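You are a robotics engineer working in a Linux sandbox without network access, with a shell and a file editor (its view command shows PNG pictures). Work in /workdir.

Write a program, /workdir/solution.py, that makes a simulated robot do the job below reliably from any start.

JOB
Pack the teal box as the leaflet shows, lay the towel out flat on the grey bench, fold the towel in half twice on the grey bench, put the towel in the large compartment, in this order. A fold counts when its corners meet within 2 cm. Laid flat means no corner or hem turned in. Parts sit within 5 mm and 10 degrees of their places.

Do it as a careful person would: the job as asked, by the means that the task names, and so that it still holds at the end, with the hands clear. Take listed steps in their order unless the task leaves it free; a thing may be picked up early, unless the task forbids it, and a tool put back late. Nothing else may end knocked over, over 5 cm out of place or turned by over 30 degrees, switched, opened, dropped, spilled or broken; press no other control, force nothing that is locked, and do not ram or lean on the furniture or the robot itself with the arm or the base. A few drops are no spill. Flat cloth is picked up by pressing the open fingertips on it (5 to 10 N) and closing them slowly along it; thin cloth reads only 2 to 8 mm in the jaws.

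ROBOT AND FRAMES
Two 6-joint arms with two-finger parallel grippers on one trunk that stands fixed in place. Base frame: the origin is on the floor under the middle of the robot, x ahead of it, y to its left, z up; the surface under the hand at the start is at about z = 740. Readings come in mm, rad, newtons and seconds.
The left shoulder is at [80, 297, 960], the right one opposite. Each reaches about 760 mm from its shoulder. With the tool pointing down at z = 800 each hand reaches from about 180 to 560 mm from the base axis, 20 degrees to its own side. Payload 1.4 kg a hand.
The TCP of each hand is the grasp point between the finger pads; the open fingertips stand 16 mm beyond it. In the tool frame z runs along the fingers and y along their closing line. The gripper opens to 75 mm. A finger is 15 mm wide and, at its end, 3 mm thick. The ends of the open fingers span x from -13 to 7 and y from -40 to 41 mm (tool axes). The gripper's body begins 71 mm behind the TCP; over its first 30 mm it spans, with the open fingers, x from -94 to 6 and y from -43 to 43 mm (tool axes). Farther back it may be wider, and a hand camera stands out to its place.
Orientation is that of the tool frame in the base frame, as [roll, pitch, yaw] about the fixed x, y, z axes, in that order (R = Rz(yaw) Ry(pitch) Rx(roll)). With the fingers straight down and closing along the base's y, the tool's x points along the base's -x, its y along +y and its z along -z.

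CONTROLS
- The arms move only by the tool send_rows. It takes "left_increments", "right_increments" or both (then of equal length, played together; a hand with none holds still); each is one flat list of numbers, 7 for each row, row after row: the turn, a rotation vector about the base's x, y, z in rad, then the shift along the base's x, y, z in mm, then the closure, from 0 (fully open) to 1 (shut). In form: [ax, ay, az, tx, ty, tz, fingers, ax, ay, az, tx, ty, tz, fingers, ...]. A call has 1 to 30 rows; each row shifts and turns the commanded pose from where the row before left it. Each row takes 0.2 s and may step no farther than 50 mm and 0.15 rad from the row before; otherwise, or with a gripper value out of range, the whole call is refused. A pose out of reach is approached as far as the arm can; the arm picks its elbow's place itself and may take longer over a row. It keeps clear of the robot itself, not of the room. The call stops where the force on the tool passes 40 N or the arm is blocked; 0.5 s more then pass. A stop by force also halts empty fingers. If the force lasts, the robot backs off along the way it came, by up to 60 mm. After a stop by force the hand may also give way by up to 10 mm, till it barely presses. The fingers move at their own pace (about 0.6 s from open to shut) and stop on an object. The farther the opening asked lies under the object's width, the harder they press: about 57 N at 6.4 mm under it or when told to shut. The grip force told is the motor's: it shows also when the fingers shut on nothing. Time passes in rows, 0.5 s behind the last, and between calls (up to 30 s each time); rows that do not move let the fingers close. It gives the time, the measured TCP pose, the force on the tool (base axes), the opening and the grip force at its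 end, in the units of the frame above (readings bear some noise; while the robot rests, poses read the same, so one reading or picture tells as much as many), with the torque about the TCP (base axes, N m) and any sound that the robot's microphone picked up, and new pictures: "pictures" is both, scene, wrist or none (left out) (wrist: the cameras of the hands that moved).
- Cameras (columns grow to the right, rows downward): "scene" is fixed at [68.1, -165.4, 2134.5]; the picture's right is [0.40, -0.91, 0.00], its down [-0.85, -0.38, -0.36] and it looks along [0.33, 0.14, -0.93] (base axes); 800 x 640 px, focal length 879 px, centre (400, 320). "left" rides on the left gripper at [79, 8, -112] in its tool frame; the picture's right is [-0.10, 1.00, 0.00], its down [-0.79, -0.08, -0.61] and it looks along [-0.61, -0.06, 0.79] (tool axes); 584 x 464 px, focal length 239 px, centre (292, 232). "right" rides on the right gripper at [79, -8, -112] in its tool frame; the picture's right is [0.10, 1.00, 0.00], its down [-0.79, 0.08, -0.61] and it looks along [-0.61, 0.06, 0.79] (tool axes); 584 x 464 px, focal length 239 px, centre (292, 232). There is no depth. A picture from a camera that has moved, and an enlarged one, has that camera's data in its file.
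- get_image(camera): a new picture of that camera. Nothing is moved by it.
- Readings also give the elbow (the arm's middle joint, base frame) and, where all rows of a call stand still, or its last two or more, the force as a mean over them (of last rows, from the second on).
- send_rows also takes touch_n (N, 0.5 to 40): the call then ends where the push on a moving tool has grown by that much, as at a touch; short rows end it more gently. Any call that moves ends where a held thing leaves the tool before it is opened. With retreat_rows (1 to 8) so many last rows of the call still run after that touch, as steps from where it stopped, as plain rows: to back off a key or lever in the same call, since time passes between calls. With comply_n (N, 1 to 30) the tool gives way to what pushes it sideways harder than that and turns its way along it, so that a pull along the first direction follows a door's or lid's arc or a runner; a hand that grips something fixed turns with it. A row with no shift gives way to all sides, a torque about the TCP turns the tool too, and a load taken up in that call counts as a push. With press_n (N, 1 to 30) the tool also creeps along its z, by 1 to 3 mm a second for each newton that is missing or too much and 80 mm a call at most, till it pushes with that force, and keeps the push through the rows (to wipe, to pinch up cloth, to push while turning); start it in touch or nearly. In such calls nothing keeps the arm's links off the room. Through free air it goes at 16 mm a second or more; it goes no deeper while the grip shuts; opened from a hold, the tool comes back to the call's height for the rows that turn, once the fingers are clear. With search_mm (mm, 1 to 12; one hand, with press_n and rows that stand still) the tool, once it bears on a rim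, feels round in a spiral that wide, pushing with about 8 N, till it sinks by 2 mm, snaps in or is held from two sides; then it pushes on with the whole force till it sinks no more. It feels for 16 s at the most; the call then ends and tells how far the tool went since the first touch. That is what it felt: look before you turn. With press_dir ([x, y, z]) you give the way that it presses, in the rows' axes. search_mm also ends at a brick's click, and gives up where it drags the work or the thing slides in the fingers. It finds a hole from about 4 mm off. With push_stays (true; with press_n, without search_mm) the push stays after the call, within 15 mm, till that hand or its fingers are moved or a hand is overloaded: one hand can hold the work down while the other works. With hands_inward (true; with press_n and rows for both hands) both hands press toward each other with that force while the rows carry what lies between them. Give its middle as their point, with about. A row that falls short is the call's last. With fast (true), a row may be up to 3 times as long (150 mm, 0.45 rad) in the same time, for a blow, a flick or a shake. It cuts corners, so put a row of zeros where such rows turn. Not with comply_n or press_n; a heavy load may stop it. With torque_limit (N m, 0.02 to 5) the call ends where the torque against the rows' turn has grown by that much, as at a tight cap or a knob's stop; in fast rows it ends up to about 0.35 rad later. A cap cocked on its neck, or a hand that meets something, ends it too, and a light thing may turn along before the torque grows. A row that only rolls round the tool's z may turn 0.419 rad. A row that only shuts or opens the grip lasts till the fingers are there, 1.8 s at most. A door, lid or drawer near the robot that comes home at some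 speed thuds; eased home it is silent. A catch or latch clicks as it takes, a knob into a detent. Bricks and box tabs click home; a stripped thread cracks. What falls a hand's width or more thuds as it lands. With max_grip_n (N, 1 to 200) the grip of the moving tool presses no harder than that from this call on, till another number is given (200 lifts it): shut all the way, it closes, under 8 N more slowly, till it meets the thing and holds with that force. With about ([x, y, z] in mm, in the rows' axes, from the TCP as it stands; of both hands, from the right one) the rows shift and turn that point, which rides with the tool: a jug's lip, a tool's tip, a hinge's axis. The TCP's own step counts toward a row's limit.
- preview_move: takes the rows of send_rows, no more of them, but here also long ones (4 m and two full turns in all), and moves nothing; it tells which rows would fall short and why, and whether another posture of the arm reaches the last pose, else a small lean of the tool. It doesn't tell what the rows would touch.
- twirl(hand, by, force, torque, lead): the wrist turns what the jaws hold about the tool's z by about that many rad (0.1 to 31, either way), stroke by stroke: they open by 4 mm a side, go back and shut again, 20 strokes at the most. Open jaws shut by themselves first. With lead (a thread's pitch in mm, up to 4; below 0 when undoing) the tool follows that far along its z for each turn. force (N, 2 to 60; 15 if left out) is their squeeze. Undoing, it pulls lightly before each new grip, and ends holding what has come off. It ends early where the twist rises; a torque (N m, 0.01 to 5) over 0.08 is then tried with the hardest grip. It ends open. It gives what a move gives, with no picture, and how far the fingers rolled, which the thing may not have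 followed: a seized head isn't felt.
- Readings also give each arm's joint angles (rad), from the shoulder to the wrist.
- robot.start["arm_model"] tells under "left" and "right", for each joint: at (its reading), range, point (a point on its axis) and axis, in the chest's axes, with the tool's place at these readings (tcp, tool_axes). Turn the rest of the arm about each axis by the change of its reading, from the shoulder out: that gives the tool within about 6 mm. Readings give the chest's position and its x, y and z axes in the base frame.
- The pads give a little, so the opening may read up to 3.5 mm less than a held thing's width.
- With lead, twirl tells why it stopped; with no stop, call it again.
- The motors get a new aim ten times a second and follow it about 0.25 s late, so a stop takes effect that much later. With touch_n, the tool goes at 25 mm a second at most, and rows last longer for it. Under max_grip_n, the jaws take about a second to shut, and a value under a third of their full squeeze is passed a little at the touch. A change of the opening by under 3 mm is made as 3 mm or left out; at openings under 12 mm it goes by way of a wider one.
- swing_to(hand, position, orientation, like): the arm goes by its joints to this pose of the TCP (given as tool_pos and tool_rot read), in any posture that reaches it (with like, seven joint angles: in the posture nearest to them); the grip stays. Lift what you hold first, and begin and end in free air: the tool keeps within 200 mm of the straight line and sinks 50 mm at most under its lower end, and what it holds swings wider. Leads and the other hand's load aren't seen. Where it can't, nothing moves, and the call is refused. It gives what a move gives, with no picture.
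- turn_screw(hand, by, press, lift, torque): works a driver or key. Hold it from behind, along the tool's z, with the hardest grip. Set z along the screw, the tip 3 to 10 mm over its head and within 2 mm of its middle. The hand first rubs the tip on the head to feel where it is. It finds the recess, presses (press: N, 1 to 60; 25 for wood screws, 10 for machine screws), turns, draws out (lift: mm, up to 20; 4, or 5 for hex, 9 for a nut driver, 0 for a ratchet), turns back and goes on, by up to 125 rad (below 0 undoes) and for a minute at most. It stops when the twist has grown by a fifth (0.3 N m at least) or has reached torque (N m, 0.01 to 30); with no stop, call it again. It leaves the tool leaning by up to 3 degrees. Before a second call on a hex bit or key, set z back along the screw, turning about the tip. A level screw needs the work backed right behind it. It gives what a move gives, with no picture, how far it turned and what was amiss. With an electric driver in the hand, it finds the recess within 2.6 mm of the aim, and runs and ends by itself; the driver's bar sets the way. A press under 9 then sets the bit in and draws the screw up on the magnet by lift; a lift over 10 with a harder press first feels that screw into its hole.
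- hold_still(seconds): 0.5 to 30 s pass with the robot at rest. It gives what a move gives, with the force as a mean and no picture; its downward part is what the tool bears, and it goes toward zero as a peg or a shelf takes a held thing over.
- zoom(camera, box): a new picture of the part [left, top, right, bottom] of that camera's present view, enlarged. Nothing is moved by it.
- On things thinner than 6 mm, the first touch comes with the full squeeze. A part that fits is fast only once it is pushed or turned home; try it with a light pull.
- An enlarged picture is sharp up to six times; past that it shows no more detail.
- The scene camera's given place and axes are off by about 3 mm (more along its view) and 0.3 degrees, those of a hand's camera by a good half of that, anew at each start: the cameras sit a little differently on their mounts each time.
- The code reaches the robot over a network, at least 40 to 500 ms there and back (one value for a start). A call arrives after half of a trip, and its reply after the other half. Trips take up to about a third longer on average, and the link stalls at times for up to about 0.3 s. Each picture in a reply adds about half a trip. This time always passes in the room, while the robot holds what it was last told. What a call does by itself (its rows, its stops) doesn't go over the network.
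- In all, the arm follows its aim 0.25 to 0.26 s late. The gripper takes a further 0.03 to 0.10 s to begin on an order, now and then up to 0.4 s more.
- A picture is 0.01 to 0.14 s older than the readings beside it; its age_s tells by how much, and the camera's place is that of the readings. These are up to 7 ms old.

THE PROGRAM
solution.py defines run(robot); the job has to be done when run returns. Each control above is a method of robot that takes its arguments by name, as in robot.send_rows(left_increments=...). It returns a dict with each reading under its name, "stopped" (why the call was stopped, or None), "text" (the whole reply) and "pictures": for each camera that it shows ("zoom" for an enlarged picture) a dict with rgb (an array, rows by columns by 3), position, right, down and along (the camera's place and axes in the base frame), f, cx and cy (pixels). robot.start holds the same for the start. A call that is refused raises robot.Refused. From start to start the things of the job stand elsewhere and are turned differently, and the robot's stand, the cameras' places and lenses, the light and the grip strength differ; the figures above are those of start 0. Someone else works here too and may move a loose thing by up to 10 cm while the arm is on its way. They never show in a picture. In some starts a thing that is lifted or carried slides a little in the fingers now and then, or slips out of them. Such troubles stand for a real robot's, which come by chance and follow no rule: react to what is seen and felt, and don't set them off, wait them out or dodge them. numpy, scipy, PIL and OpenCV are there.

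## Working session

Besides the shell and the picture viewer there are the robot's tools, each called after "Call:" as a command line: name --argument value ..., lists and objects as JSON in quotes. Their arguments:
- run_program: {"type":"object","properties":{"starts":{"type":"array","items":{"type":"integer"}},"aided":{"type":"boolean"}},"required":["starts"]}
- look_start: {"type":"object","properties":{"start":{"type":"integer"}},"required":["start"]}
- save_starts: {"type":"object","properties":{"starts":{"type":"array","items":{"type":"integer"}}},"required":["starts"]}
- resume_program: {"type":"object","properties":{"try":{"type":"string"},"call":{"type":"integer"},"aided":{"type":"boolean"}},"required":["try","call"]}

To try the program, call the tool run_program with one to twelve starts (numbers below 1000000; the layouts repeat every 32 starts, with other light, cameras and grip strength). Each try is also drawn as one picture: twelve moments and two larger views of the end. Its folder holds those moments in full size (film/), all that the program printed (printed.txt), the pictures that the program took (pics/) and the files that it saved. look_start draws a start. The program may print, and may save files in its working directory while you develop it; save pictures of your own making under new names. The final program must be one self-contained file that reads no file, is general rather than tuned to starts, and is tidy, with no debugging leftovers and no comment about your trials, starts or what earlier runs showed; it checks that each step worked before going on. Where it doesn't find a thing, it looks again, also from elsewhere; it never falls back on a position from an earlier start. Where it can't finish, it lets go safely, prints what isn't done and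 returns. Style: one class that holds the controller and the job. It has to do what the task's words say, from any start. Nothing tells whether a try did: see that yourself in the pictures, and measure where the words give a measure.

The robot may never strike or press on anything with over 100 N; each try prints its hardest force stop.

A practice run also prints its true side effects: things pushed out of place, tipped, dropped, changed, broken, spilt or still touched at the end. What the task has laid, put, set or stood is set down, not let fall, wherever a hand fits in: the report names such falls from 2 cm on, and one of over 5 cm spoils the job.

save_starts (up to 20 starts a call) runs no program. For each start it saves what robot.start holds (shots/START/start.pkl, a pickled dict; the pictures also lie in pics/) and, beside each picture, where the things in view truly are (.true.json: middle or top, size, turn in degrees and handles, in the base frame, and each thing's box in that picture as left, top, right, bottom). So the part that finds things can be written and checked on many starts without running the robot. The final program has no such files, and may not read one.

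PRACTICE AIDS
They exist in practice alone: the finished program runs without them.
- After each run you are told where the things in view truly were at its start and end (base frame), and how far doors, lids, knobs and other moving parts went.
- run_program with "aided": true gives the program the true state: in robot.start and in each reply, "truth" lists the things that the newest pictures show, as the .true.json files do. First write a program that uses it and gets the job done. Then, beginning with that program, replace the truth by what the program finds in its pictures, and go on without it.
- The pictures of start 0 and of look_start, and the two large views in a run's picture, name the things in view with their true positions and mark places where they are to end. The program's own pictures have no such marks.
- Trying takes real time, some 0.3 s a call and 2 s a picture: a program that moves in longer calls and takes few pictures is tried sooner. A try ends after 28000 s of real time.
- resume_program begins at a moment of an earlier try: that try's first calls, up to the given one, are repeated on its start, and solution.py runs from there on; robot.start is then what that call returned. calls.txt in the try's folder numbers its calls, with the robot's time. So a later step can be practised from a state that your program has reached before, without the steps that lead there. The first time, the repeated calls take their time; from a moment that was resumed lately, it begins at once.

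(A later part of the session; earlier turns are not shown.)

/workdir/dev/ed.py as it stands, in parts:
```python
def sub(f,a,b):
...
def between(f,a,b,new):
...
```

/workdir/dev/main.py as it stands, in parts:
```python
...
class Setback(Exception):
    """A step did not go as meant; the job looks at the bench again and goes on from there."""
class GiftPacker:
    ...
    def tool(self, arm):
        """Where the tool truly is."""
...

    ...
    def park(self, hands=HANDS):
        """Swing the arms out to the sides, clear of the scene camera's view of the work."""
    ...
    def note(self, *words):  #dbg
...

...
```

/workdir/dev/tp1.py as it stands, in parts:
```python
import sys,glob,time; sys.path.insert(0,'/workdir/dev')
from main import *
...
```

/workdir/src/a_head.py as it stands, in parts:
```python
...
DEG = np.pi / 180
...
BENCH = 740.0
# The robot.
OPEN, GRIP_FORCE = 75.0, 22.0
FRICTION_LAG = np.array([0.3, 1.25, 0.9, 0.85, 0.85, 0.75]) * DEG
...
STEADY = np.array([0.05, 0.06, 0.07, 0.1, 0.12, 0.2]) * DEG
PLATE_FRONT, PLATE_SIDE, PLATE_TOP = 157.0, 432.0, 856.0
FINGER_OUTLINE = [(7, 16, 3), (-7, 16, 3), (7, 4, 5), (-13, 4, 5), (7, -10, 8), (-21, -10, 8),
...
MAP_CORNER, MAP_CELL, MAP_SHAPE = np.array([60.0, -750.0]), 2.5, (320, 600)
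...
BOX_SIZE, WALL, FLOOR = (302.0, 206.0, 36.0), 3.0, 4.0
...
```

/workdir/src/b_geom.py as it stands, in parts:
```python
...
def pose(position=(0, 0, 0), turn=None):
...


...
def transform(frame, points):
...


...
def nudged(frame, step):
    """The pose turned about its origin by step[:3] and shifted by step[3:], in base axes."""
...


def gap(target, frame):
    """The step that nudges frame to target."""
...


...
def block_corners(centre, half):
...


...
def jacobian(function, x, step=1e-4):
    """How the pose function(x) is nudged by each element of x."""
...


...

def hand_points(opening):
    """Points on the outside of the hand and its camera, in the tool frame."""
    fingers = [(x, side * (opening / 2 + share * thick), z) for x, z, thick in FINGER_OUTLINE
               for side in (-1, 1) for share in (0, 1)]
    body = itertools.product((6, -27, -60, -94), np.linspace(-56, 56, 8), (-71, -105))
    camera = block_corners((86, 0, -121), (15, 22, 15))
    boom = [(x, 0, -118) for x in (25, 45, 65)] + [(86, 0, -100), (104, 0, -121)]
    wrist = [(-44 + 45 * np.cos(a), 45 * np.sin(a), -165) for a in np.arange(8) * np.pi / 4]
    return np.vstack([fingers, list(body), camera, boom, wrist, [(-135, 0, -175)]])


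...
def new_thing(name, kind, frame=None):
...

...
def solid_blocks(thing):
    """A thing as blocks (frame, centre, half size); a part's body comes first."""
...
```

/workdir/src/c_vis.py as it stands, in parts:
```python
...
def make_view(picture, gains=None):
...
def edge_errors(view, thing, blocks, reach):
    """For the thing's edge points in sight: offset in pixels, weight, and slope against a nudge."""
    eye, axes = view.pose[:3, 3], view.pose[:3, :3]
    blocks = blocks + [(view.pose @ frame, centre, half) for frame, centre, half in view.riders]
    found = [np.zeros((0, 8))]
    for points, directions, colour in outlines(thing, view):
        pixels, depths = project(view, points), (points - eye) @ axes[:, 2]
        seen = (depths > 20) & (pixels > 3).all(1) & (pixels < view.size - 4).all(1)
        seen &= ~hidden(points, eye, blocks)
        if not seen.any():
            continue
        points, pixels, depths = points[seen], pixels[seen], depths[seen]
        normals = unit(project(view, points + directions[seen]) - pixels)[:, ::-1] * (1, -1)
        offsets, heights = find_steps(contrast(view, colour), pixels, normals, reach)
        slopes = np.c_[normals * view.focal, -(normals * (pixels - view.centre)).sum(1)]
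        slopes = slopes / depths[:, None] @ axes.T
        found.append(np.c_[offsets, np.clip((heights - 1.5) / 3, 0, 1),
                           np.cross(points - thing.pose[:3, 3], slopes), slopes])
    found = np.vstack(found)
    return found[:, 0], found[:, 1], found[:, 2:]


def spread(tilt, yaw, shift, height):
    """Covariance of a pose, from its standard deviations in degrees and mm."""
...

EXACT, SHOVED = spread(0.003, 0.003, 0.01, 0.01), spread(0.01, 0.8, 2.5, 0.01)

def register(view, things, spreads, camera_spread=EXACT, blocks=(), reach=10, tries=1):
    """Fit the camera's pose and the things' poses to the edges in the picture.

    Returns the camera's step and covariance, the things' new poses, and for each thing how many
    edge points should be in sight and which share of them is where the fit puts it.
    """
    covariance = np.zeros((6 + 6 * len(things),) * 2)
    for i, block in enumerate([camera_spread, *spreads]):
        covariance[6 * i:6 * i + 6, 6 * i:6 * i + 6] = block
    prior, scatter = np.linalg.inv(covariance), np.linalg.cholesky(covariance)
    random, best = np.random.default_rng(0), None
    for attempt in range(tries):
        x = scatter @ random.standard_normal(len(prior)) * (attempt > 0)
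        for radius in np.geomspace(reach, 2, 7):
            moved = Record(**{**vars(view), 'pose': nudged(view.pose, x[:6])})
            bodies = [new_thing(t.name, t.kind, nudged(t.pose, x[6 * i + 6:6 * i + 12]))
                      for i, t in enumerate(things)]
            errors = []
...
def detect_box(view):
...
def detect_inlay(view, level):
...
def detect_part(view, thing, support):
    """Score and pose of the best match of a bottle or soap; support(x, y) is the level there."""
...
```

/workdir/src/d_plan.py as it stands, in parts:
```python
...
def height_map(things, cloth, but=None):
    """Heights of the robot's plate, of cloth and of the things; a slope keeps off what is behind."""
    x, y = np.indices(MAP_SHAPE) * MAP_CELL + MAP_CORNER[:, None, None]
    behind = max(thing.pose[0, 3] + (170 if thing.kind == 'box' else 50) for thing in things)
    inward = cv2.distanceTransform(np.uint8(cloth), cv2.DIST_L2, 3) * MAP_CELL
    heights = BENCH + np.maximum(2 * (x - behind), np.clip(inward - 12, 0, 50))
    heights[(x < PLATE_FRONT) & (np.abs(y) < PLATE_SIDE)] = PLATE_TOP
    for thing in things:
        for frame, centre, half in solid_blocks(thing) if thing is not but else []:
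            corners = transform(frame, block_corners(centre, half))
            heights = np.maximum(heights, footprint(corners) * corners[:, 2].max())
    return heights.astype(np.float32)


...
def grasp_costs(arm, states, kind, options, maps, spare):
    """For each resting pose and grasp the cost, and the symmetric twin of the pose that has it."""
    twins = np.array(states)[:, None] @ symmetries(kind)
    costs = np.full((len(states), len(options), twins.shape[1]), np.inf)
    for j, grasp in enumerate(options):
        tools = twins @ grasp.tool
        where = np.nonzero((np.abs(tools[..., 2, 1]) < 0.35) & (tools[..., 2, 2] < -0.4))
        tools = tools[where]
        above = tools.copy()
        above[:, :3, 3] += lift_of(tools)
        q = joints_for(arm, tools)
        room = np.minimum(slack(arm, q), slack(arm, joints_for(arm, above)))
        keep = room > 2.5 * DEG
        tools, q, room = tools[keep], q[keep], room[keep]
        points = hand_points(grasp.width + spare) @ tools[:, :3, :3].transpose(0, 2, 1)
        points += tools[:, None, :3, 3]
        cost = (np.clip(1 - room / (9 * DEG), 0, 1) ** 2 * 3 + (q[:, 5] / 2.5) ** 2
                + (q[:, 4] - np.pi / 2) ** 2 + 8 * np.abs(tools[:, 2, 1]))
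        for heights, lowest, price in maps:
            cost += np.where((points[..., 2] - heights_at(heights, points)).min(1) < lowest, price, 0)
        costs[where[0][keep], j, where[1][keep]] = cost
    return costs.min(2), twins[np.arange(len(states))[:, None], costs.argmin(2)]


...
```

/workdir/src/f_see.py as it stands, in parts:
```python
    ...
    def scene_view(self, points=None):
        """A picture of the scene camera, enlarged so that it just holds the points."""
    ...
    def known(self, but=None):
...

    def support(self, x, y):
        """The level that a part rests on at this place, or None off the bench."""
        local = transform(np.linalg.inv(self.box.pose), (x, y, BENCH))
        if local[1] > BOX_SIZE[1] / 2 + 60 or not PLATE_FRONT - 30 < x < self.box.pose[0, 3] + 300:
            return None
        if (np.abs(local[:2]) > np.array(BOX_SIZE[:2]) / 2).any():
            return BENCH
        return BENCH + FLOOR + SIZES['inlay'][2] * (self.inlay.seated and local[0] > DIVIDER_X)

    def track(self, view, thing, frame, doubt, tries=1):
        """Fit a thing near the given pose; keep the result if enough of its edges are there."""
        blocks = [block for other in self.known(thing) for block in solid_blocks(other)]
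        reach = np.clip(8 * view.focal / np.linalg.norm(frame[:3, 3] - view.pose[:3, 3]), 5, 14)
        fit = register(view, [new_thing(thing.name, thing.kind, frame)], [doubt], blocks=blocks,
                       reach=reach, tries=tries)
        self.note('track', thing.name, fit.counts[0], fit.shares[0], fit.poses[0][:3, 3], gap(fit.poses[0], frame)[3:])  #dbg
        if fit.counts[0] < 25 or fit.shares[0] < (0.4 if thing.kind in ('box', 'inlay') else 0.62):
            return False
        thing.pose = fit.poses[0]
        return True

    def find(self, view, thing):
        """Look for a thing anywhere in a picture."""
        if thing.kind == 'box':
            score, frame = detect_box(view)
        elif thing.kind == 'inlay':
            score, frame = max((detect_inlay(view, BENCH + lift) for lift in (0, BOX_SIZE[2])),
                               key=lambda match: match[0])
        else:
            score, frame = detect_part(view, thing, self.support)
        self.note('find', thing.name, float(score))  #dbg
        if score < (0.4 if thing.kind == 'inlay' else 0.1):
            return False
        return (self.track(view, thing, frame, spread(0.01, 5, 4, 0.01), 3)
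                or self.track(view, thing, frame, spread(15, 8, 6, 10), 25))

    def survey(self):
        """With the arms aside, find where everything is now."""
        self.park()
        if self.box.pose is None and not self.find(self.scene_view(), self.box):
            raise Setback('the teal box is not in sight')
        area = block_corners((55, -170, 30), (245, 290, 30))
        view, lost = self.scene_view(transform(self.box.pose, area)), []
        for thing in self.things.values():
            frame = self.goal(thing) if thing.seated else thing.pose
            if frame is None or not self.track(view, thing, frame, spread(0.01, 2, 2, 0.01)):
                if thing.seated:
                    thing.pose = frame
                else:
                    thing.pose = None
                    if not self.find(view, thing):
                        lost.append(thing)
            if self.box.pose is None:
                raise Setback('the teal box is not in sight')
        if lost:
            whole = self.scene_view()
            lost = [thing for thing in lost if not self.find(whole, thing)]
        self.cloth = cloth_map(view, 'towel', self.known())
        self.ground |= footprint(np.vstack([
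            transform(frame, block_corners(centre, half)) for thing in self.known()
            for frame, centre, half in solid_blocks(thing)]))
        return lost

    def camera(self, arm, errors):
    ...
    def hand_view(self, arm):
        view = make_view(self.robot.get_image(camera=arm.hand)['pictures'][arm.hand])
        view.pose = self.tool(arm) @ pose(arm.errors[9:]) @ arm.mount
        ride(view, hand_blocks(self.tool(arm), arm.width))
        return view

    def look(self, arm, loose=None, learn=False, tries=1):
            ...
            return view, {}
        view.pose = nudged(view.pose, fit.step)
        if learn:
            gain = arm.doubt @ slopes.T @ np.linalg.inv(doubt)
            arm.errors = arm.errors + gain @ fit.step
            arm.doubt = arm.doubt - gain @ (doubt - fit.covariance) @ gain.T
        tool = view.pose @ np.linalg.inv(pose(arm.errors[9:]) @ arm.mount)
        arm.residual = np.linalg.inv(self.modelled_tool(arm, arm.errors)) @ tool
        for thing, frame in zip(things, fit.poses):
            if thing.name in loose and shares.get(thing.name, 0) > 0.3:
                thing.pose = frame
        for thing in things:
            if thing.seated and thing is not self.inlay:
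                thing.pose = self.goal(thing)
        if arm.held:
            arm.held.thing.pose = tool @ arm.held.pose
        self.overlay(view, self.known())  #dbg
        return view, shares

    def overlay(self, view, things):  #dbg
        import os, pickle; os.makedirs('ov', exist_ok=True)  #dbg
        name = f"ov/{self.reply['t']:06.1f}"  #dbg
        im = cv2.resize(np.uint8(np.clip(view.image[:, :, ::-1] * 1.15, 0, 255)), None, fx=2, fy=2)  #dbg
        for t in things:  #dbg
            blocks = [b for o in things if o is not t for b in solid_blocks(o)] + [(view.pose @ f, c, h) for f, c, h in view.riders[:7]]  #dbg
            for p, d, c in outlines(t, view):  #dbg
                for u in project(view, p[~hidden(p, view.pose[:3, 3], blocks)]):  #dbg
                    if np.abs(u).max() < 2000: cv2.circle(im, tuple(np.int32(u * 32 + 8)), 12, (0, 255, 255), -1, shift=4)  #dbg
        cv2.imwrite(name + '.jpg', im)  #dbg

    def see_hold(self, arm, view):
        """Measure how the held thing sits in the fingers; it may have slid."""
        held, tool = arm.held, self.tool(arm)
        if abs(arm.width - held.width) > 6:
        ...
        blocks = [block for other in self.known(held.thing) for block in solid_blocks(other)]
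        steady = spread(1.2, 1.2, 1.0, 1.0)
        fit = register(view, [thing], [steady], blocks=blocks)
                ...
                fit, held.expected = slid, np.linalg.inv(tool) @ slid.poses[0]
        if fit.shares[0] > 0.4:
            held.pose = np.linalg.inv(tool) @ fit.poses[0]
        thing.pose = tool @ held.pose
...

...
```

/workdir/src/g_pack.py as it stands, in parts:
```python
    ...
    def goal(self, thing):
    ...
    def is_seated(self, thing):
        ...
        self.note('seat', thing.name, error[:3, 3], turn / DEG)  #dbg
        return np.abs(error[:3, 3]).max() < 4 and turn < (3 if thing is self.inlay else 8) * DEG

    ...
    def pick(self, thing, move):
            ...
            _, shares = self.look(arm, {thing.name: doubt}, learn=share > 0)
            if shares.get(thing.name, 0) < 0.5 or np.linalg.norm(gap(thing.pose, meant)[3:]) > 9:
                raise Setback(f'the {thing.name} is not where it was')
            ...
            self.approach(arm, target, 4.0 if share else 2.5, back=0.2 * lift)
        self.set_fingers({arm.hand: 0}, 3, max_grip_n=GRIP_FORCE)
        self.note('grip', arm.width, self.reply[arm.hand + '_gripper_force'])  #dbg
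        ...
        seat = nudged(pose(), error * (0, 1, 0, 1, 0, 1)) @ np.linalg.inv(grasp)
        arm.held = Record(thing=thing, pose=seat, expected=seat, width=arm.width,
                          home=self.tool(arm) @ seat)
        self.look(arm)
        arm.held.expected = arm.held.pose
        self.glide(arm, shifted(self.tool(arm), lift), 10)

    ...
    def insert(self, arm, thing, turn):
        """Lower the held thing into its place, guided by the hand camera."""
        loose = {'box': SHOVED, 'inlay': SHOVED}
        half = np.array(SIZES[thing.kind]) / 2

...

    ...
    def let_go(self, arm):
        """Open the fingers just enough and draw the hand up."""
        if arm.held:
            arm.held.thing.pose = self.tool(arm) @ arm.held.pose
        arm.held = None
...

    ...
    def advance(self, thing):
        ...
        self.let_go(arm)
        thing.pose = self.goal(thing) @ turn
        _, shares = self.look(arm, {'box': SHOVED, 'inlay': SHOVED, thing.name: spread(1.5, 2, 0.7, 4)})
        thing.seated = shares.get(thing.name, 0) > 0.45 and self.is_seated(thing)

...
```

```bash
cd /workdir; cat > /tmp/p4.py <<'E'
import sys; sys.path.insert(0,'/workdir/dev')
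from ed import *
sub('a_head.py',"PLATE_FRONT, PLATE_SIDE, PLATE_TOP = 157.0, 432.0, 856.0","PLATE_FRONT, PLATE_SIDE, PLATE_BOTTOM, PLATE_TOP = 157.0, 432.0, 795.0, 856.0")
sub('a_head.py',"OPEN, GRIP_FORCE = 75.0, 22.0","OPEN, GRIP_FORCE = 75.0, {'inlay': 22.0, 'bottle': 35.0, 'soap': 35.0}")
sub('g_pack.py',"max_grip_n=GRIP_FORCE)","max_grip_n=GRIP_FORCE[thing.kind])")
sub('d_plan.py',"    heights[(x < PLATE_FRONT) & (np.abs(y) < PLATE_SIDE)] = PLATE_TOP\n","")
sub('d_plan.py',"""    \"\"\"Heights of the robot's plate, of cloth and of the things; a slope keeps off what is behind.\"\"\"
    x, y = np.indices(MAP_SHAPE) * MAP_CELL + MAP_CORNER[:, None, None]""","""    \"\"\"Heights of cloth and of the things; a slope keeps the hands off what stands behind.\"\"\"
    x = np.indices(MAP_SHAPE)[0] * MAP_CELL + MAP_CORNER[0]""")
sub('d_plan.py',"        for heights, lowest, price in maps:","""        by_plate = (points[..., 2] > PLATE_BOTTOM) & (points[..., 2] < PLATE_TOP + 20)
        ahead = np.where(by_plate, points[..., 0] - arm.errors[6] - PLATE_FRONT, np.inf).min(1)
        cost += np.where(ahead < 0, np.inf, np.clip(2 - ahead / 12, 0, 2))
        for heights, lowest, price in maps:""")
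sub('b_geom.py',"def hand_points(","""def plate_block():
    \"\"\"The plate that the arms stand on, as a block (frame, centre, half size).\"\"\"
    return (pose(), (0, 0, (PLATE_TOP + PLATE_BOTTOM) / 2),
            (PLATE_FRONT - 3, PLATE_SIDE, (PLATE_TOP - PLATE_BOTTOM) / 2))


def hand_points(""")
sub('c_vis.py',"    blocks = blocks + [(view.pose @ frame, centre, half) for frame, centre, half in view.riders]","    blocks = [*blocks, plate_block(), *((view.pose @ frame, *rest) for frame, *rest in view.riders)]")
sub('c_vis.py',"    prior, scatter = np.linalg.inv(covariance)","""    links = np.eye(len(covariance))
    for i, thing in enumerate(things):
        if thing.seated and things[0].kind == 'box':
            links[6 * i + 6:6 * i + 12, 6:12] = jacobian(
                lambda step: nudged(things[0].pose, step) @ np.linalg.inv(things[0].pose)
                @ thing.pose, np.zeros(6))
    covariance = links @ covariance @ links.T
    prior, scatter = np.linalg.inv(covariance)""")
sub('c_vis.py',"    Returns the camera's step and covariance, the things'","    Things that are seated move with the box, if that comes first in the list.\n    Returns the camera's step and covariance, the things'")
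sub('c_vis.py',"EXACT, SHOVED = spread(0.003, 0.003, 0.01, 0.01), spread(0.01, 0.8, 2.5, 0.01)","""EXACT, SHOVED = spread(0.003, 0.003, 0.01, 0.01), spread(0.01, 1.0, 3.5, 0.01)
JUST_GRIPPED, CARRIED = spread(0.5, 1.5, 1.5, 0.3), spread(0.5, 0.7, 0.35, 2.5)""")
sub('g_pack.py',"        loose = {'box': SHOVED, 'inlay': SHOVED}\n","        loose = {'box': SHOVED, 'inlay': spread(0.01, 0.2, 0.5, 0.01)}\n")
sub('g_pack.py',"{'box': SHOVED, 'inlay': SHOVED, thing.name: spread(1.5, 2, 0.7, 4)})","{'box': SHOVED, thing.name: spread(1.5, 2, 0.7, 4)})")
sub('g_pack.py',"        thing.pose = self.goal(thing) @ turn\n","        thing.pose, thing.seated = self.goal(thing) @ turn, True\n")
sub('g_pack.py',"np.abs(error[:3, 3]).max() < 4 and","np.abs(error[:3, 3] / (1, 1, 1.5)).max() < 4.5 and")
sub('g_pack.py',"width=arm.width,\n                          home","width=arm.width, doubt=JUST_GRIPPED,\n                          home")
sub('g_pack.py',"        arm.held.expected = arm.held.pose\n","        arm.held.expected, arm.held.doubt = arm.held.pose, CARRIED\n")
between('f_see.py',"        steady = spread(1.2","        if fit.shares[0] > 0.4:\n            held.pose","""        fit = register(view, [thing], [held.doubt], blocks=blocks)
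        self.note('hold', fit.counts[0], fit.shares[0], gap(fit.poses[0], thing.pose) / np.r_[DEG, DEG, DEG, 1, 1, 1], arm.width)  #dbg
        if fit.shares[0] < 0.6:
            swivel = np.r_[tool[:3, 1], np.cross(tool[:3, 1], thing.pose[:3, 3] - tool[:3, 3])]
            loose = held.doubt + np.outer(swivel, swivel) * (9 * DEG) ** 2 + spread(0, 0, 0, 7)
            slid = register(view, [thing], [loose], blocks=blocks, tries=14)
            self.note('slid?', slid.counts[0], slid.shares[0], gap(slid.poses[0], thing.pose) / np.r_[DEG, DEG, DEG, 1, 1, 1], slid.score, fit.score)  #dbg
            if slid.shares[0] > max(fit.shares[0] + 0.25, 0.55) and slid.score > fit.score + 15:
                fit, held.expected = slid, np.linalg.inv(tool) @ slid.poses[0]
""")
between('f_see.py',"        for thing, frame in zip(things, fit.poses):","        if arm.held:\n            arm.held.thing.pose = tool","""        for thing, frame in zip(things, fit.poses):
            if thing.name in loose and shares.get(thing.name, 0) > 0.3:
                self.relocate(thing, frame)
""")
sub('f_see.py',"    def support(self",'''    def relocate(self, thing, frame):
        """Note a thing's new pose; what is seated in it goes along."""
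        for other in self.known(thing):
            if other.seated and thing in (self.box, self.inlay):
                other.pose = frame @ np.linalg.inv(thing.pose) @ other.pose
        thing.pose = frame

    def support(self''')
between('f_see.py',"    def track(self","        self.cloth = cloth_map",'''    def track(self, view, thing, frame, doubt, tries=1):
        """Fit a thing near the given pose; returns the share of its edges found, and its pose."""
        blocks = [block for other in self.known(thing) for block in solid_blocks(other)]
        reach = np.clip(8 * view.focal / np.linalg.norm(frame[:3, 3] - view.pose[:3, 3]), 5, 14)
        fit = register(view, [new_thing(thing.name, thing.kind, frame)], [doubt], blocks=blocks,
                       reach=reach, tries=tries)
        self.note('track', thing.name, fit.counts[0], fit.shares[0], fit.poses[0][:3, 3], gap(fit.poses[0], frame)[3:])  #dbg
        return fit.shares[0] * (fit.counts[0] >= 25), fit.poses[0]

    def sightings(self, view, thing):
        """Fits of a thing in a picture: where it was, then where it may have got to."""
        if thing.pose is not None:
            yield self.track(view, thing, thing.pose, spread(0.01, 2, 2, 0.01))
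        if thing.kind == 'box':
            score, frame = detect_box(view)
        elif thing.kind == 'inlay':
            score, frame = max((detect_inlay(view, BENCH + lift) for lift in (0, BOX_SIZE[2])),
                               key=lambda match: match[0])
        else:
            score, frame = detect_part(view, thing, self.support)
        self.note('find', thing.name, float(score))  #dbg
        if score > (0.4 if thing.kind == 'inlay' else 0.1):
            yield self.track(view, thing, frame, spread(0.01, 5, 4, 0.01), 3)
            share, frame = self.track(view, thing, frame, spread(15, 8, 6, 10), 25)
            yield share - 0.15, frame

    def find(self, view, thing):
        """Look for a thing in a picture, and note its pose if it is there."""
        best, found = 0.4 if thing.kind in ('box', 'inlay') else 0.55, None
        for share, frame in self.sightings(view, thing):
            if share > best:
                best, found = share + 0.05, frame
            if best > 0.85:
                break
        if found is not None and thing.pose is None:
            thing.pose = found
        elif found is not None:
            self.relocate(thing, found)
        return found is not None

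    def survey(self):
        """With the arms aside, find where everything is now."""
        self.park()
        if self.box.pose is None and not self.find(self.scene_view(), self.box):
            raise Setback('the teal box is not in sight')
        area = block_corners((55, -170, 30), (245, 290, 30))
        view = self.scene_view(transform(self.box.pose, area))
        lost = [thing for thing in self.things.values()
                if not thing.seated and not self.find(view, thing)]
        if lost:
            whole = self.scene_view()
            lost = [thing for thing in lost if not self.find(whole, thing)]
        if self.box in lost:
            raise Setback('the teal box is not in sight')
        for thing in lost:
            thing.pose = None
''')
sub('f_see.py',"            for frame, centre, half in solid_blocks(thing)]))\n        return lost\n","            for frame, centre, half in solid_blocks(thing)]))\n")
sub('f_see.py',"        view = make_view(self.robot.get_image(camera=arm.hand)['pictures'][arm.hand])\n","        reply = self.robot.get_image(camera=arm.hand)\n        view = make_view(reply['pictures'][arm.hand])\n        self.truth = reply.get('truth')  #dbg\n")
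sub('f_see.py',"        name = f\"ov/{self.reply['t']:06.1f}\"  #dbg\n","""        name = f"ov/{self.reply['t']:06.1f}"  #dbg
        T = {t['name'].split()[0]: t for t in self.truth or [] if t['name'].endswith(('bottle', 'soap', 'inlay'))}  #dbg
        for a in self.arms.values():  #dbg
            if a.held and a.held.thing.name in T and 'foam' in T and self.inlay.seated:  #dbg
                h = a.held.thing; self.note('TRUE', h.name, h.pose[:3, 3] - self.inlay.pose[:3, 3] - np.subtract(T[h.name]['centre'], T['foam']['centre']), T[h.name]['centre'][2], T[h.name]['tilt'], np.degrees(np.arccos(abs(h.pose[2, 2]))))  #dbg
""")
sub('g_pack.py',"            if shares.get(thing.name, 0) < 0.5 or","            if shares.get(thing.name, 0) < 0.4 or")
E
python /tmp/p4.py && ./build.sh && python dev/tp1.py 16 30 31; ./mk.sh main
```

```text
16 0.8 pink:5.8/t60[('right', 33, 0, [515.0, 125.0, 762.0], 30), ('left', 24, 137, [570.0, 280.0, 766.0], 0)]
30 0.9 cream:6.4/t20[('left', 60, 0, [252.0, 390.0, 766.0], 165), ('left', 22, 50, [420.0, 367.0, 766.0], 0)]
31 0.5
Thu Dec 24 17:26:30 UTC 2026
```

Call:
run_program --starts '[30,31,13,0]' --aided true

```text
start 30: the program ran to its end; ended at 516 s after 324 calls; force stops 0; side effects: none; picture: runs/018_start30/film.png
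truly, at the start (base frame, mm): foam inlay middle [498.0, 170.0, 750.0], turned -88.0 degrees; orange lotion bottle middle [176.0, 182.0, 772.0], turned -73.0 degrees; blue lotion bottle middle [398.0, 187.0, 772.0], turned -164.0 degrees; green lotion bottle middle [369.0, 237.0, 772.0], turned 70.0 degrees; red lotion bottle middle [312.0, 273.0, 772.0], turned -176.0 degrees; purple wrapped soap middle [304.0, 175.0, 762.0], turned -91.0 degrees; pink wrapped soap middle [237.0, 261.0, 762.0], turned 90.0 degrees; cream wrapped soap middle [174.0, 242.0, 762.0], turned -158.0 degrees; towel middle [290.0, -27.0, 762.0], its own corners [[270.0, 46.0, 762.0], [332.0, -18.0, 742.0], [307.0, 50.0, 743.0], [195.0, -127.0, 743.0]], 24% lying open; grey bench top [495.0, -180.0, 740.0], turned -90.0 degrees; large compartment top [292.0, 430.0, 744.0], turned -90.0 degrees; yellow t-shirt middle [397.0, -390.0, 762.0], its own corners (two of the hem, then the upper outer ends) [[346.0, -413.0, 743.0], [401.0, -384.0, 742.0], [429.0, -452.0, 741.0], [353.0, -275.0, 741.0]], the middle of its top edge [442.0, -355.0, 742.0], 22% lying open; teal box middle [340.0, 430.0, 758.0], turned -90.0 degrees; gift box leaflet middle [682.0, 336.0, 873.0], turned -97.0 degrees
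truly, at the end (base frame, mm): foam inlay middle [439.0, 429.0, 754.0], turned -90.0 degrees; orange lotion bottle middle [474.0, 499.0, 781.0], turned 54.0 degrees; blue lotion bottle middle [461.0, 453.0, 776.0], turned -88.0 degrees; green lotion bottle middle [460.0, 406.0, 776.0], turned 134.0 degrees; red lotion bottle middle [461.0, 359.0, 776.0], turned -128.0 degrees; purple wrapped soap middle [304.0, 175.0, 762.0], turned -91.0 degrees; pink wrapped soap middle [237.0, 261.0, 762.0], turned 90.0 degrees; cream wrapped soap middle [174.0, 242.0, 762.0], turned -158.0 degrees; towel middle [290.0, -27.0, 762.0], its own corners [[270.0, 46.0, 762.0], [332.0, -18.0, 742.0], [307.0, 50.0, 743.0], [195.0, -127.0, 743.0]], 24% lying open; grey bench top [495.0, -180.0, 740.0], turned -90.0 degrees; large compartment top [291.0, 429.0, 744.0], turned -90.0 degrees; teal box middle [339.0, 429.0, 758.0], turned -90.0 degrees; folded yellow t-shirt middle [340.0, -795.0, 771.0], turned -89.0 degrees; folded yellow t-shirt middle [350.0, -791.0, 750.0], turned -91.0 degrees; yellow t-shirt middle [397.0, -390.0, 762.0], its own corners (two of the hem, then the upper outer ends) [[346.0, -413.0, 743.0], [401.0, -384.0, 742.0], [429.0, -452.0, 741.0], [353.0, -275.0, 741.0]], the middle of its top edge [442.0, -355.0, 742.0], 22% lying open
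truly, parts that move: white mailer right back ear turns from 90 (shut) to 0 (open) degrees: 0 at the start, 0 to 0 on the way, 0 at the end; white mailer right lid wing turns from 90 (shut) to 0 (open) degrees: 0 at the start, 0 to 0 on the way, 0 at the end; white mailer right inner wall turns from 90 (shut) to 0 (open) degrees: 0 at the start, 0 to 0 on the way, 0 at the end; white mailer right wall top turns from 90 (shut) to 0 (open) degrees: 0 at the start, 0 to 0 on the way, 0 at the end; white mailer right outer wall turns from 90 (shut) to 0 (open) degrees: -0 at the start, -0 to -0 on the way, -0 at the end; white mailer right front ear turns from 90 (shut) to 0 (open) degrees: -0 at the start, -0 to -0 on the way, -0 at the end
the inlay is not where it was
the orange is not where it was
the orange does not go into its place
the orange does not go into its place
no hand reaches the orange
no hand reaches the orange
no hand reaches the orange
no hand reaches the orange
Setback('the orange is not in its place') <FrameSummary file /workdir/dev/main.py, line 1388 in pack>

start 31: the program ran to its end; ended at 314 s after 174 calls; force stops 0; side effects: none; picture: runs/018_start31/film.png
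truly, at the start (base frame, mm): foam inlay middle [512.0, 97.0, 750.0], turned -73.0 degrees; orange lotion bottle middle [204.0, 123.0, 772.0], turned -151.0 degrees; blue lotion bottle middle [384.0, 117.0, 772.0], turned -94.0 degrees; green lotion bottle middle [172.0, 244.0, 772.0], turned -52.0 degrees; red lotion bottle middle [308.0, 190.0, 772.0], turned -85.0 degrees; purple wrapped soap middle [244.0, 192.0, 762.0], turned 132.0 degrees; pink wrapped soap middle [389.0, 204.0, 762.0], turned 123.0 degrees; cream wrapped soap middle [326.0, 123.0, 762.0], turned 93.0 degrees; towel middle [333.0, -61.0, 762.0], its own corners [[303.0, 7.0, 755.0], [369.0, -53.0, 742.0], [352.0, 9.0, 743.0], [229.0, -154.0, 743.0]], 23% lying open; grey bench top [495.0, -230.0, 740.0], turned -90.0 degrees; large compartment top [292.0, 380.0, 744.0], turned -90.0 degrees; yellow t-shirt middle [397.0, -440.0, 762.0], its own corners (two of the hem, then the upper outer ends) [[346.0, -463.0, 743.0], [401.0, -434.0, 742.0], [429.0, -502.0, 741.0], [353.0, -325.0, 741.0]], the middle of its top edge [442.0, -405.0, 742.0], 22% lying open; teal box middle [340.0, 380.0, 758.0], turned -90.0 degrees; gift box leaflet middle [705.0, 126.0, 873.0], turned -91.0 degrees; pink sample box middle [345.0, 605.0, 748.0], turned 0.0 degrees
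truly, at the end (base frame, mm): foam inlay middle [441.0, 376.0, 754.0], turned -90.0 degrees; orange lotion bottle middle [204.0, 123.0, 772.0], turned -151.0 degrees; blue lotion bottle middle [384.0, 117.0, 772.0], turned -94.0 degrees; green lotion bottle middle [172.0, 244.0, 772.0], turned -52.0 degrees; red lotion bottle middle [462.0, 304.0, 776.0], turned -49.0 degrees; purple wrapped soap middle [244.0, 192.0, 762.0], turned 132.0 degrees; pink wrapped soap middle [389.0, 204.0, 762.0], turned 123.0 degrees; cream wrapped soap middle [326.0, 123.0, 762.0], turned 93.0 degrees; towel middle [333.0, -61.0, 762.0], its own corners [[303.0, 7.0, 755.0], [369.0, -53.0, 742.0], [352.0, 9.0, 743.0], [229.0, -154.0, 743.0]], 23% lying open; grey bench top [495.0, -230.0, 740.0], turned -90.0 degrees; large compartment top [292.0, 377.0, 744.0], turned -90.0 degrees; white mailer right inner wall middle [210.0, 621.0, 741.0], turned to 0.0 degrees (shut 90.0, open 0.0); white mailer right wall top middle [210.0, 655.0, 741.0], turned to 0.0 degrees (shut 90.0, open 0.0); white mailer right front ear middle [123.0, 700.0, 741.0], turned to -0.0 degrees (shut 90.0, open 0.0); white mailer right outer wall middle [210.0, 690.0, 741.0], turned to -0.0 degrees (shut 90.0, open 0.0); white mailer right back ear middle [297.0, 700.0, 741.0], turned to 0.0 degrees (shut 90.0, open 0.0)
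truly, parts that move: white mailer right back ear turns from 90 (shut) to 0 (open) degrees: 0 at the start, 0 to 0 on the way, 0 at the end; white mailer front wall turns from 90 (shut) to 0 (open) degrees: 0 at the start, 0 to 0 on the way, 0 at the end; white mailer back wall turns from 90 (shut) to 0 (open) degrees: -0 at the start, -0 to -0 on the way, -0 at the end; white mailer right inner wall turns from 90 (shut) to 0 (open) degrees: 0 at the start, 0 to 0 on the way, 0 at the end; white mailer right wall top turns from 90 (shut) to 0 (open) degrees: 0 at the start, 0 to 0 on the way, 0 at the end; white mailer right front ear turns from 90 (shut) to 0 (open) degrees: -0 at the start, -0 to -0 on the way, -0 at the end; white mailer right outer wall turns from 90 (shut) to 0 (open) degrees: -0 at the start, -0 to -0 on the way, -0 at the end; white mailer right lid wing turns from 90 (shut) to 0 (open) degrees: 0 at the start, 0 to 0 on the way, 0 at the end
the green is not where it was
the arm was stopped (True)
the arm was stopped (True)
the arm was stopped (True)
no hand reaches the green
the arm was stopped (True)
no hand reaches the green
no hand reaches the green
Setback('the green is not in its place') <FrameSummary file /workdir/dev/main.py, line 1388 in pack>

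start 13: the program ran to its end; ended at 605 s after 295 calls; force stops 0; side effects: none; picture: runs/018_start13/film.png
truly, at the start (base frame, mm): foam inlay middle [635.0, 195.0, 750.0], turned -90.0 degrees; orange lotion bottle middle [375.0, 201.0, 772.0], turned -8.0 degrees; blue lotion bottle middle [318.0, 107.0, 772.0], turned 100.0 degrees; green lotion bottle middle [711.0, 201.0, 772.0], turned -10.0 degrees; red lotion bottle middle [321.0, 281.0, 772.0], turned 2.0 degrees; purple wrapped soap middle [428.0, 163.0, 762.0], turned -75.0 degrees; pink wrapped soap middle [548.0, 237.0, 762.0], turned 113.0 degrees; cream wrapped soap middle [429.0, 280.0, 762.0], turned -82.0 degrees; towel middle [478.0, 7.0, 762.0], its own corners [[463.0, 83.0, 766.0], [523.0, 17.0, 743.0], [505.0, 84.0, 743.0], [383.0, -106.0, 744.0]], 27% lying open; grey bench top [645.0, -180.0, 740.0], turned -90.0 degrees; large compartment top [442.0, 430.0, 744.0], turned -90.0 degrees; teal box middle [490.0, 430.0, 758.0], turned -90.0 degrees
truly, at the end (base frame, mm): foam inlay middle [589.0, 427.0, 754.0], turned -90.0 degrees; orange lotion bottle middle [610.0, 496.0, 776.0], turned 20.0 degrees; blue lotion bottle middle [609.0, 451.0, 776.0], turned 131.0 degrees; green lotion bottle middle [609.0, 405.0, 776.0], turned -25.0 degrees; red lotion bottle middle [609.0, 356.0, 776.0], turned 90.0 degrees; purple wrapped soap middle [566.0, 489.0, 766.0], turned -90.0 degrees; pink wrapped soap middle [566.0, 427.0, 766.0], turned 90.0 degrees; cream wrapped soap middle [569.0, 363.0, 766.0], turned -90.0 degrees; towel middle [478.0, 7.0, 762.0], its own corners [[463.0, 83.0, 766.0], [523.0, 17.0, 743.0], [505.0, 84.0, 743.0], [383.0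, -106.0, 744.0]], 27% lying open; grey bench top [645.0, -180.0, 740.0], turned -90.0 degrees; large compartment top [441.0, 428.0, 744.0], turned -90.0 degrees; white mailer right front ear middle [273.0, 750.0, 741.0], turned to -0.0 degrees (shut 90.0, open 0.0); white mailer right inner wall middle [360.0, 671.0, 741.0], turned to 0.0 degrees (shut 90.0, open 0.0); white mailer right wall top middle [360.0, 705.0, 741.0], turned to 0.0 degrees (shut 90.0, open 0.0); white mailer right outer wall middle [360.0, 740.0, 741.0], turned to -0.0 degrees (shut 90.0, open 0.0); white mailer front wall middle [272.0, 860.0, 741.0], turned to 0.0 degrees (shut 90.0, open 0.0)
truly, parts that move: white mailer right front ear turns from 90 (shut) to 0 (open) degrees: -0 at the start, -0 to -0 on the way, -0 at the end; white mailer right inner wall turns from 90 (shut) to 0 (open) degrees: 0 at the start, 0 to 0 on the way, 0 at the end; white mailer right wall top turns from 90 (shut) to 0 (open) degrees: 0 at the start, 0 to 0 on the way, 0 at the end; white mailer right outer wall turns from 90 (shut) to 0 (open) degrees: -0 at the start, -0 to -0 on the way, -0 at the end; white mailer front wall turns from 90 (shut) to 0 (open) degrees: 0 at the start, 0 to 0 on the way, 0 at the end; white mailer right back ear turns from 90 (shut) to 0 (open) degrees: 0 at the start, 0 to 0 on the way, 0 at the end; white mailer right lid wing turns from 90 (shut) to 0 (open) degrees: 0 at the start, 0 to 0 on the way, 0 at the end
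the cream is not where it was
the arm was stopped (stopped in row 6 (left hand): the held thing left the tool; the commanded pose is now the measured one)

start 0: the program ran to its end; ended at 503 s after 282 calls; force stops 0; side effects: none; picture: runs/018_start0/film.png
truly, at the start (base frame, mm): foam inlay middle [635.0, 134.0, 750.0], turned 85.0 degrees; orange lotion bottle middle [376.0, 214.0, 772.0], turned 136.0 degrees; blue lotion bottle middle [534.0, 235.0, 772.0], turned -24.0 degrees; green lotion bottle middle [272.0, 22.0, 772.0], turned -104.0 degrees; red lotion bottle middle [483.0, 174.0, 772.0], turned 137.0 degrees; purple wrapped soap middle [333.0, 145.0, 762.0], turned 62.0 degrees; pink wrapped soap middle [491.0, 114.0, 762.0], turned 138.0 degrees; cream wrapped soap middle [290.0, 210.0, 762.0], turned 22.0 degrees; towel middle [428.0, -43.0, 762.0], its own corners [[413.0, 33.0, 766.0], [473.0, -33.0, 743.0], [455.0, 34.0, 743.0], [333.0, -156.0, 744.0]], 27% lying open; grey bench top [595.0, -230.0, 740.0], turned -90.0 degrees; large compartment top [392.0, 380.0, 744.0], turned -90.0 degrees; teal box middle [440.0, 380.0, 758.0], turned -90.0 degrees; pink sample box middle [445.0, 605.0, 748.0], turned 0.0 degrees; white mailer right inner wall middle [310.0, 621.0, 741.0], turned to 0.0 degrees (shut 90.0, open 0.0)
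truly, at the end (base frame, mm): foam inlay middle [538.0, 378.0, 754.0], turned -90.0 degrees; orange lotion bottle middle [559.0, 448.0, 776.0], turned 106.0 degrees; blue lotion bottle middle [560.0, 402.0, 776.0], turned -8.0 degrees; green lotion bottle middle [558.0, 354.0, 776.0], turned 15.0 degrees; red lotion bottle middle [558.0, 308.0, 776.0], turned -177.0 degrees; purple wrapped soap middle [516.0, 441.0, 766.0], turned 90.0 degrees; pink wrapped soap middle [517.0, 378.0, 766.0], turned 90.0 degrees; cream wrapped soap middle [516.0, 315.0, 766.0], turned 90.0 degrees; towel middle [428.0, -43.0, 762.0], its own corners [[413.0, 33.0, 766.0], [473.0, -33.0, 743.0], [455.0, 34.0, 743.0], [333.0, -156.0, 744.0]], 27% lying open; grey bench top [595.0, -230.0, 740.0], turned -90.0 degrees; large compartment top [390.0, 379.0, 744.0], turned -90.0 degrees; white mailer right inner wall middle [310.0, 621.0, 741.0], turned to 0.0 degrees (shut 90.0, open 0.0); white mailer right wall top middle [310.0, 655.0, 741.0], turned to 0.0 degrees (shut 90.0, open 0.0); white mailer right outer wall middle [310.0, 690.0, 741.0], turned to -0.0 degrees (shut 90.0, open 0.0); white mailer right back ear middle [396.0, 700.0, 741.0], turned to 0.0 degrees (shut 90.0, open 0.0); pink sample box middle [445.0, 605.0, 748.0], turned 0.0 degrees
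truly, parts that move: white mailer right inner wall turns from 90 (shut) to 0 (open) degrees: 0 at the start, 0 to 0 on the way, 0 at the end; white mailer right wall top turns from 90 (shut) to 0 (open) degrees: 0 at the start, 0 to 0 on the way, 0 at the end; white mailer right outer wall turns from 90 (shut) to 0 (open) degrees: -0 at the start, -0 to -0 on the way, -0 at the end; white mailer right back ear turns from 90 (shut) to 0 (open) degrees: 0 at the start, 0 to 0 on the way, 0 at the end; white mailer right lid wing turns from 90 (shut) to 0 (open) degrees: 0 at the start, 0 to 0 on the way, 0 at the end; white mailer right front ear turns from 90 (shut) to 0 (open) degrees: -0 at the start, -0 to -0 on the way, -0 at the end; white mailer front wall turns from 90 (shut) to 0 (open) degrees: 0 at the start, 0 to 0 on the way, 0 at the end
```

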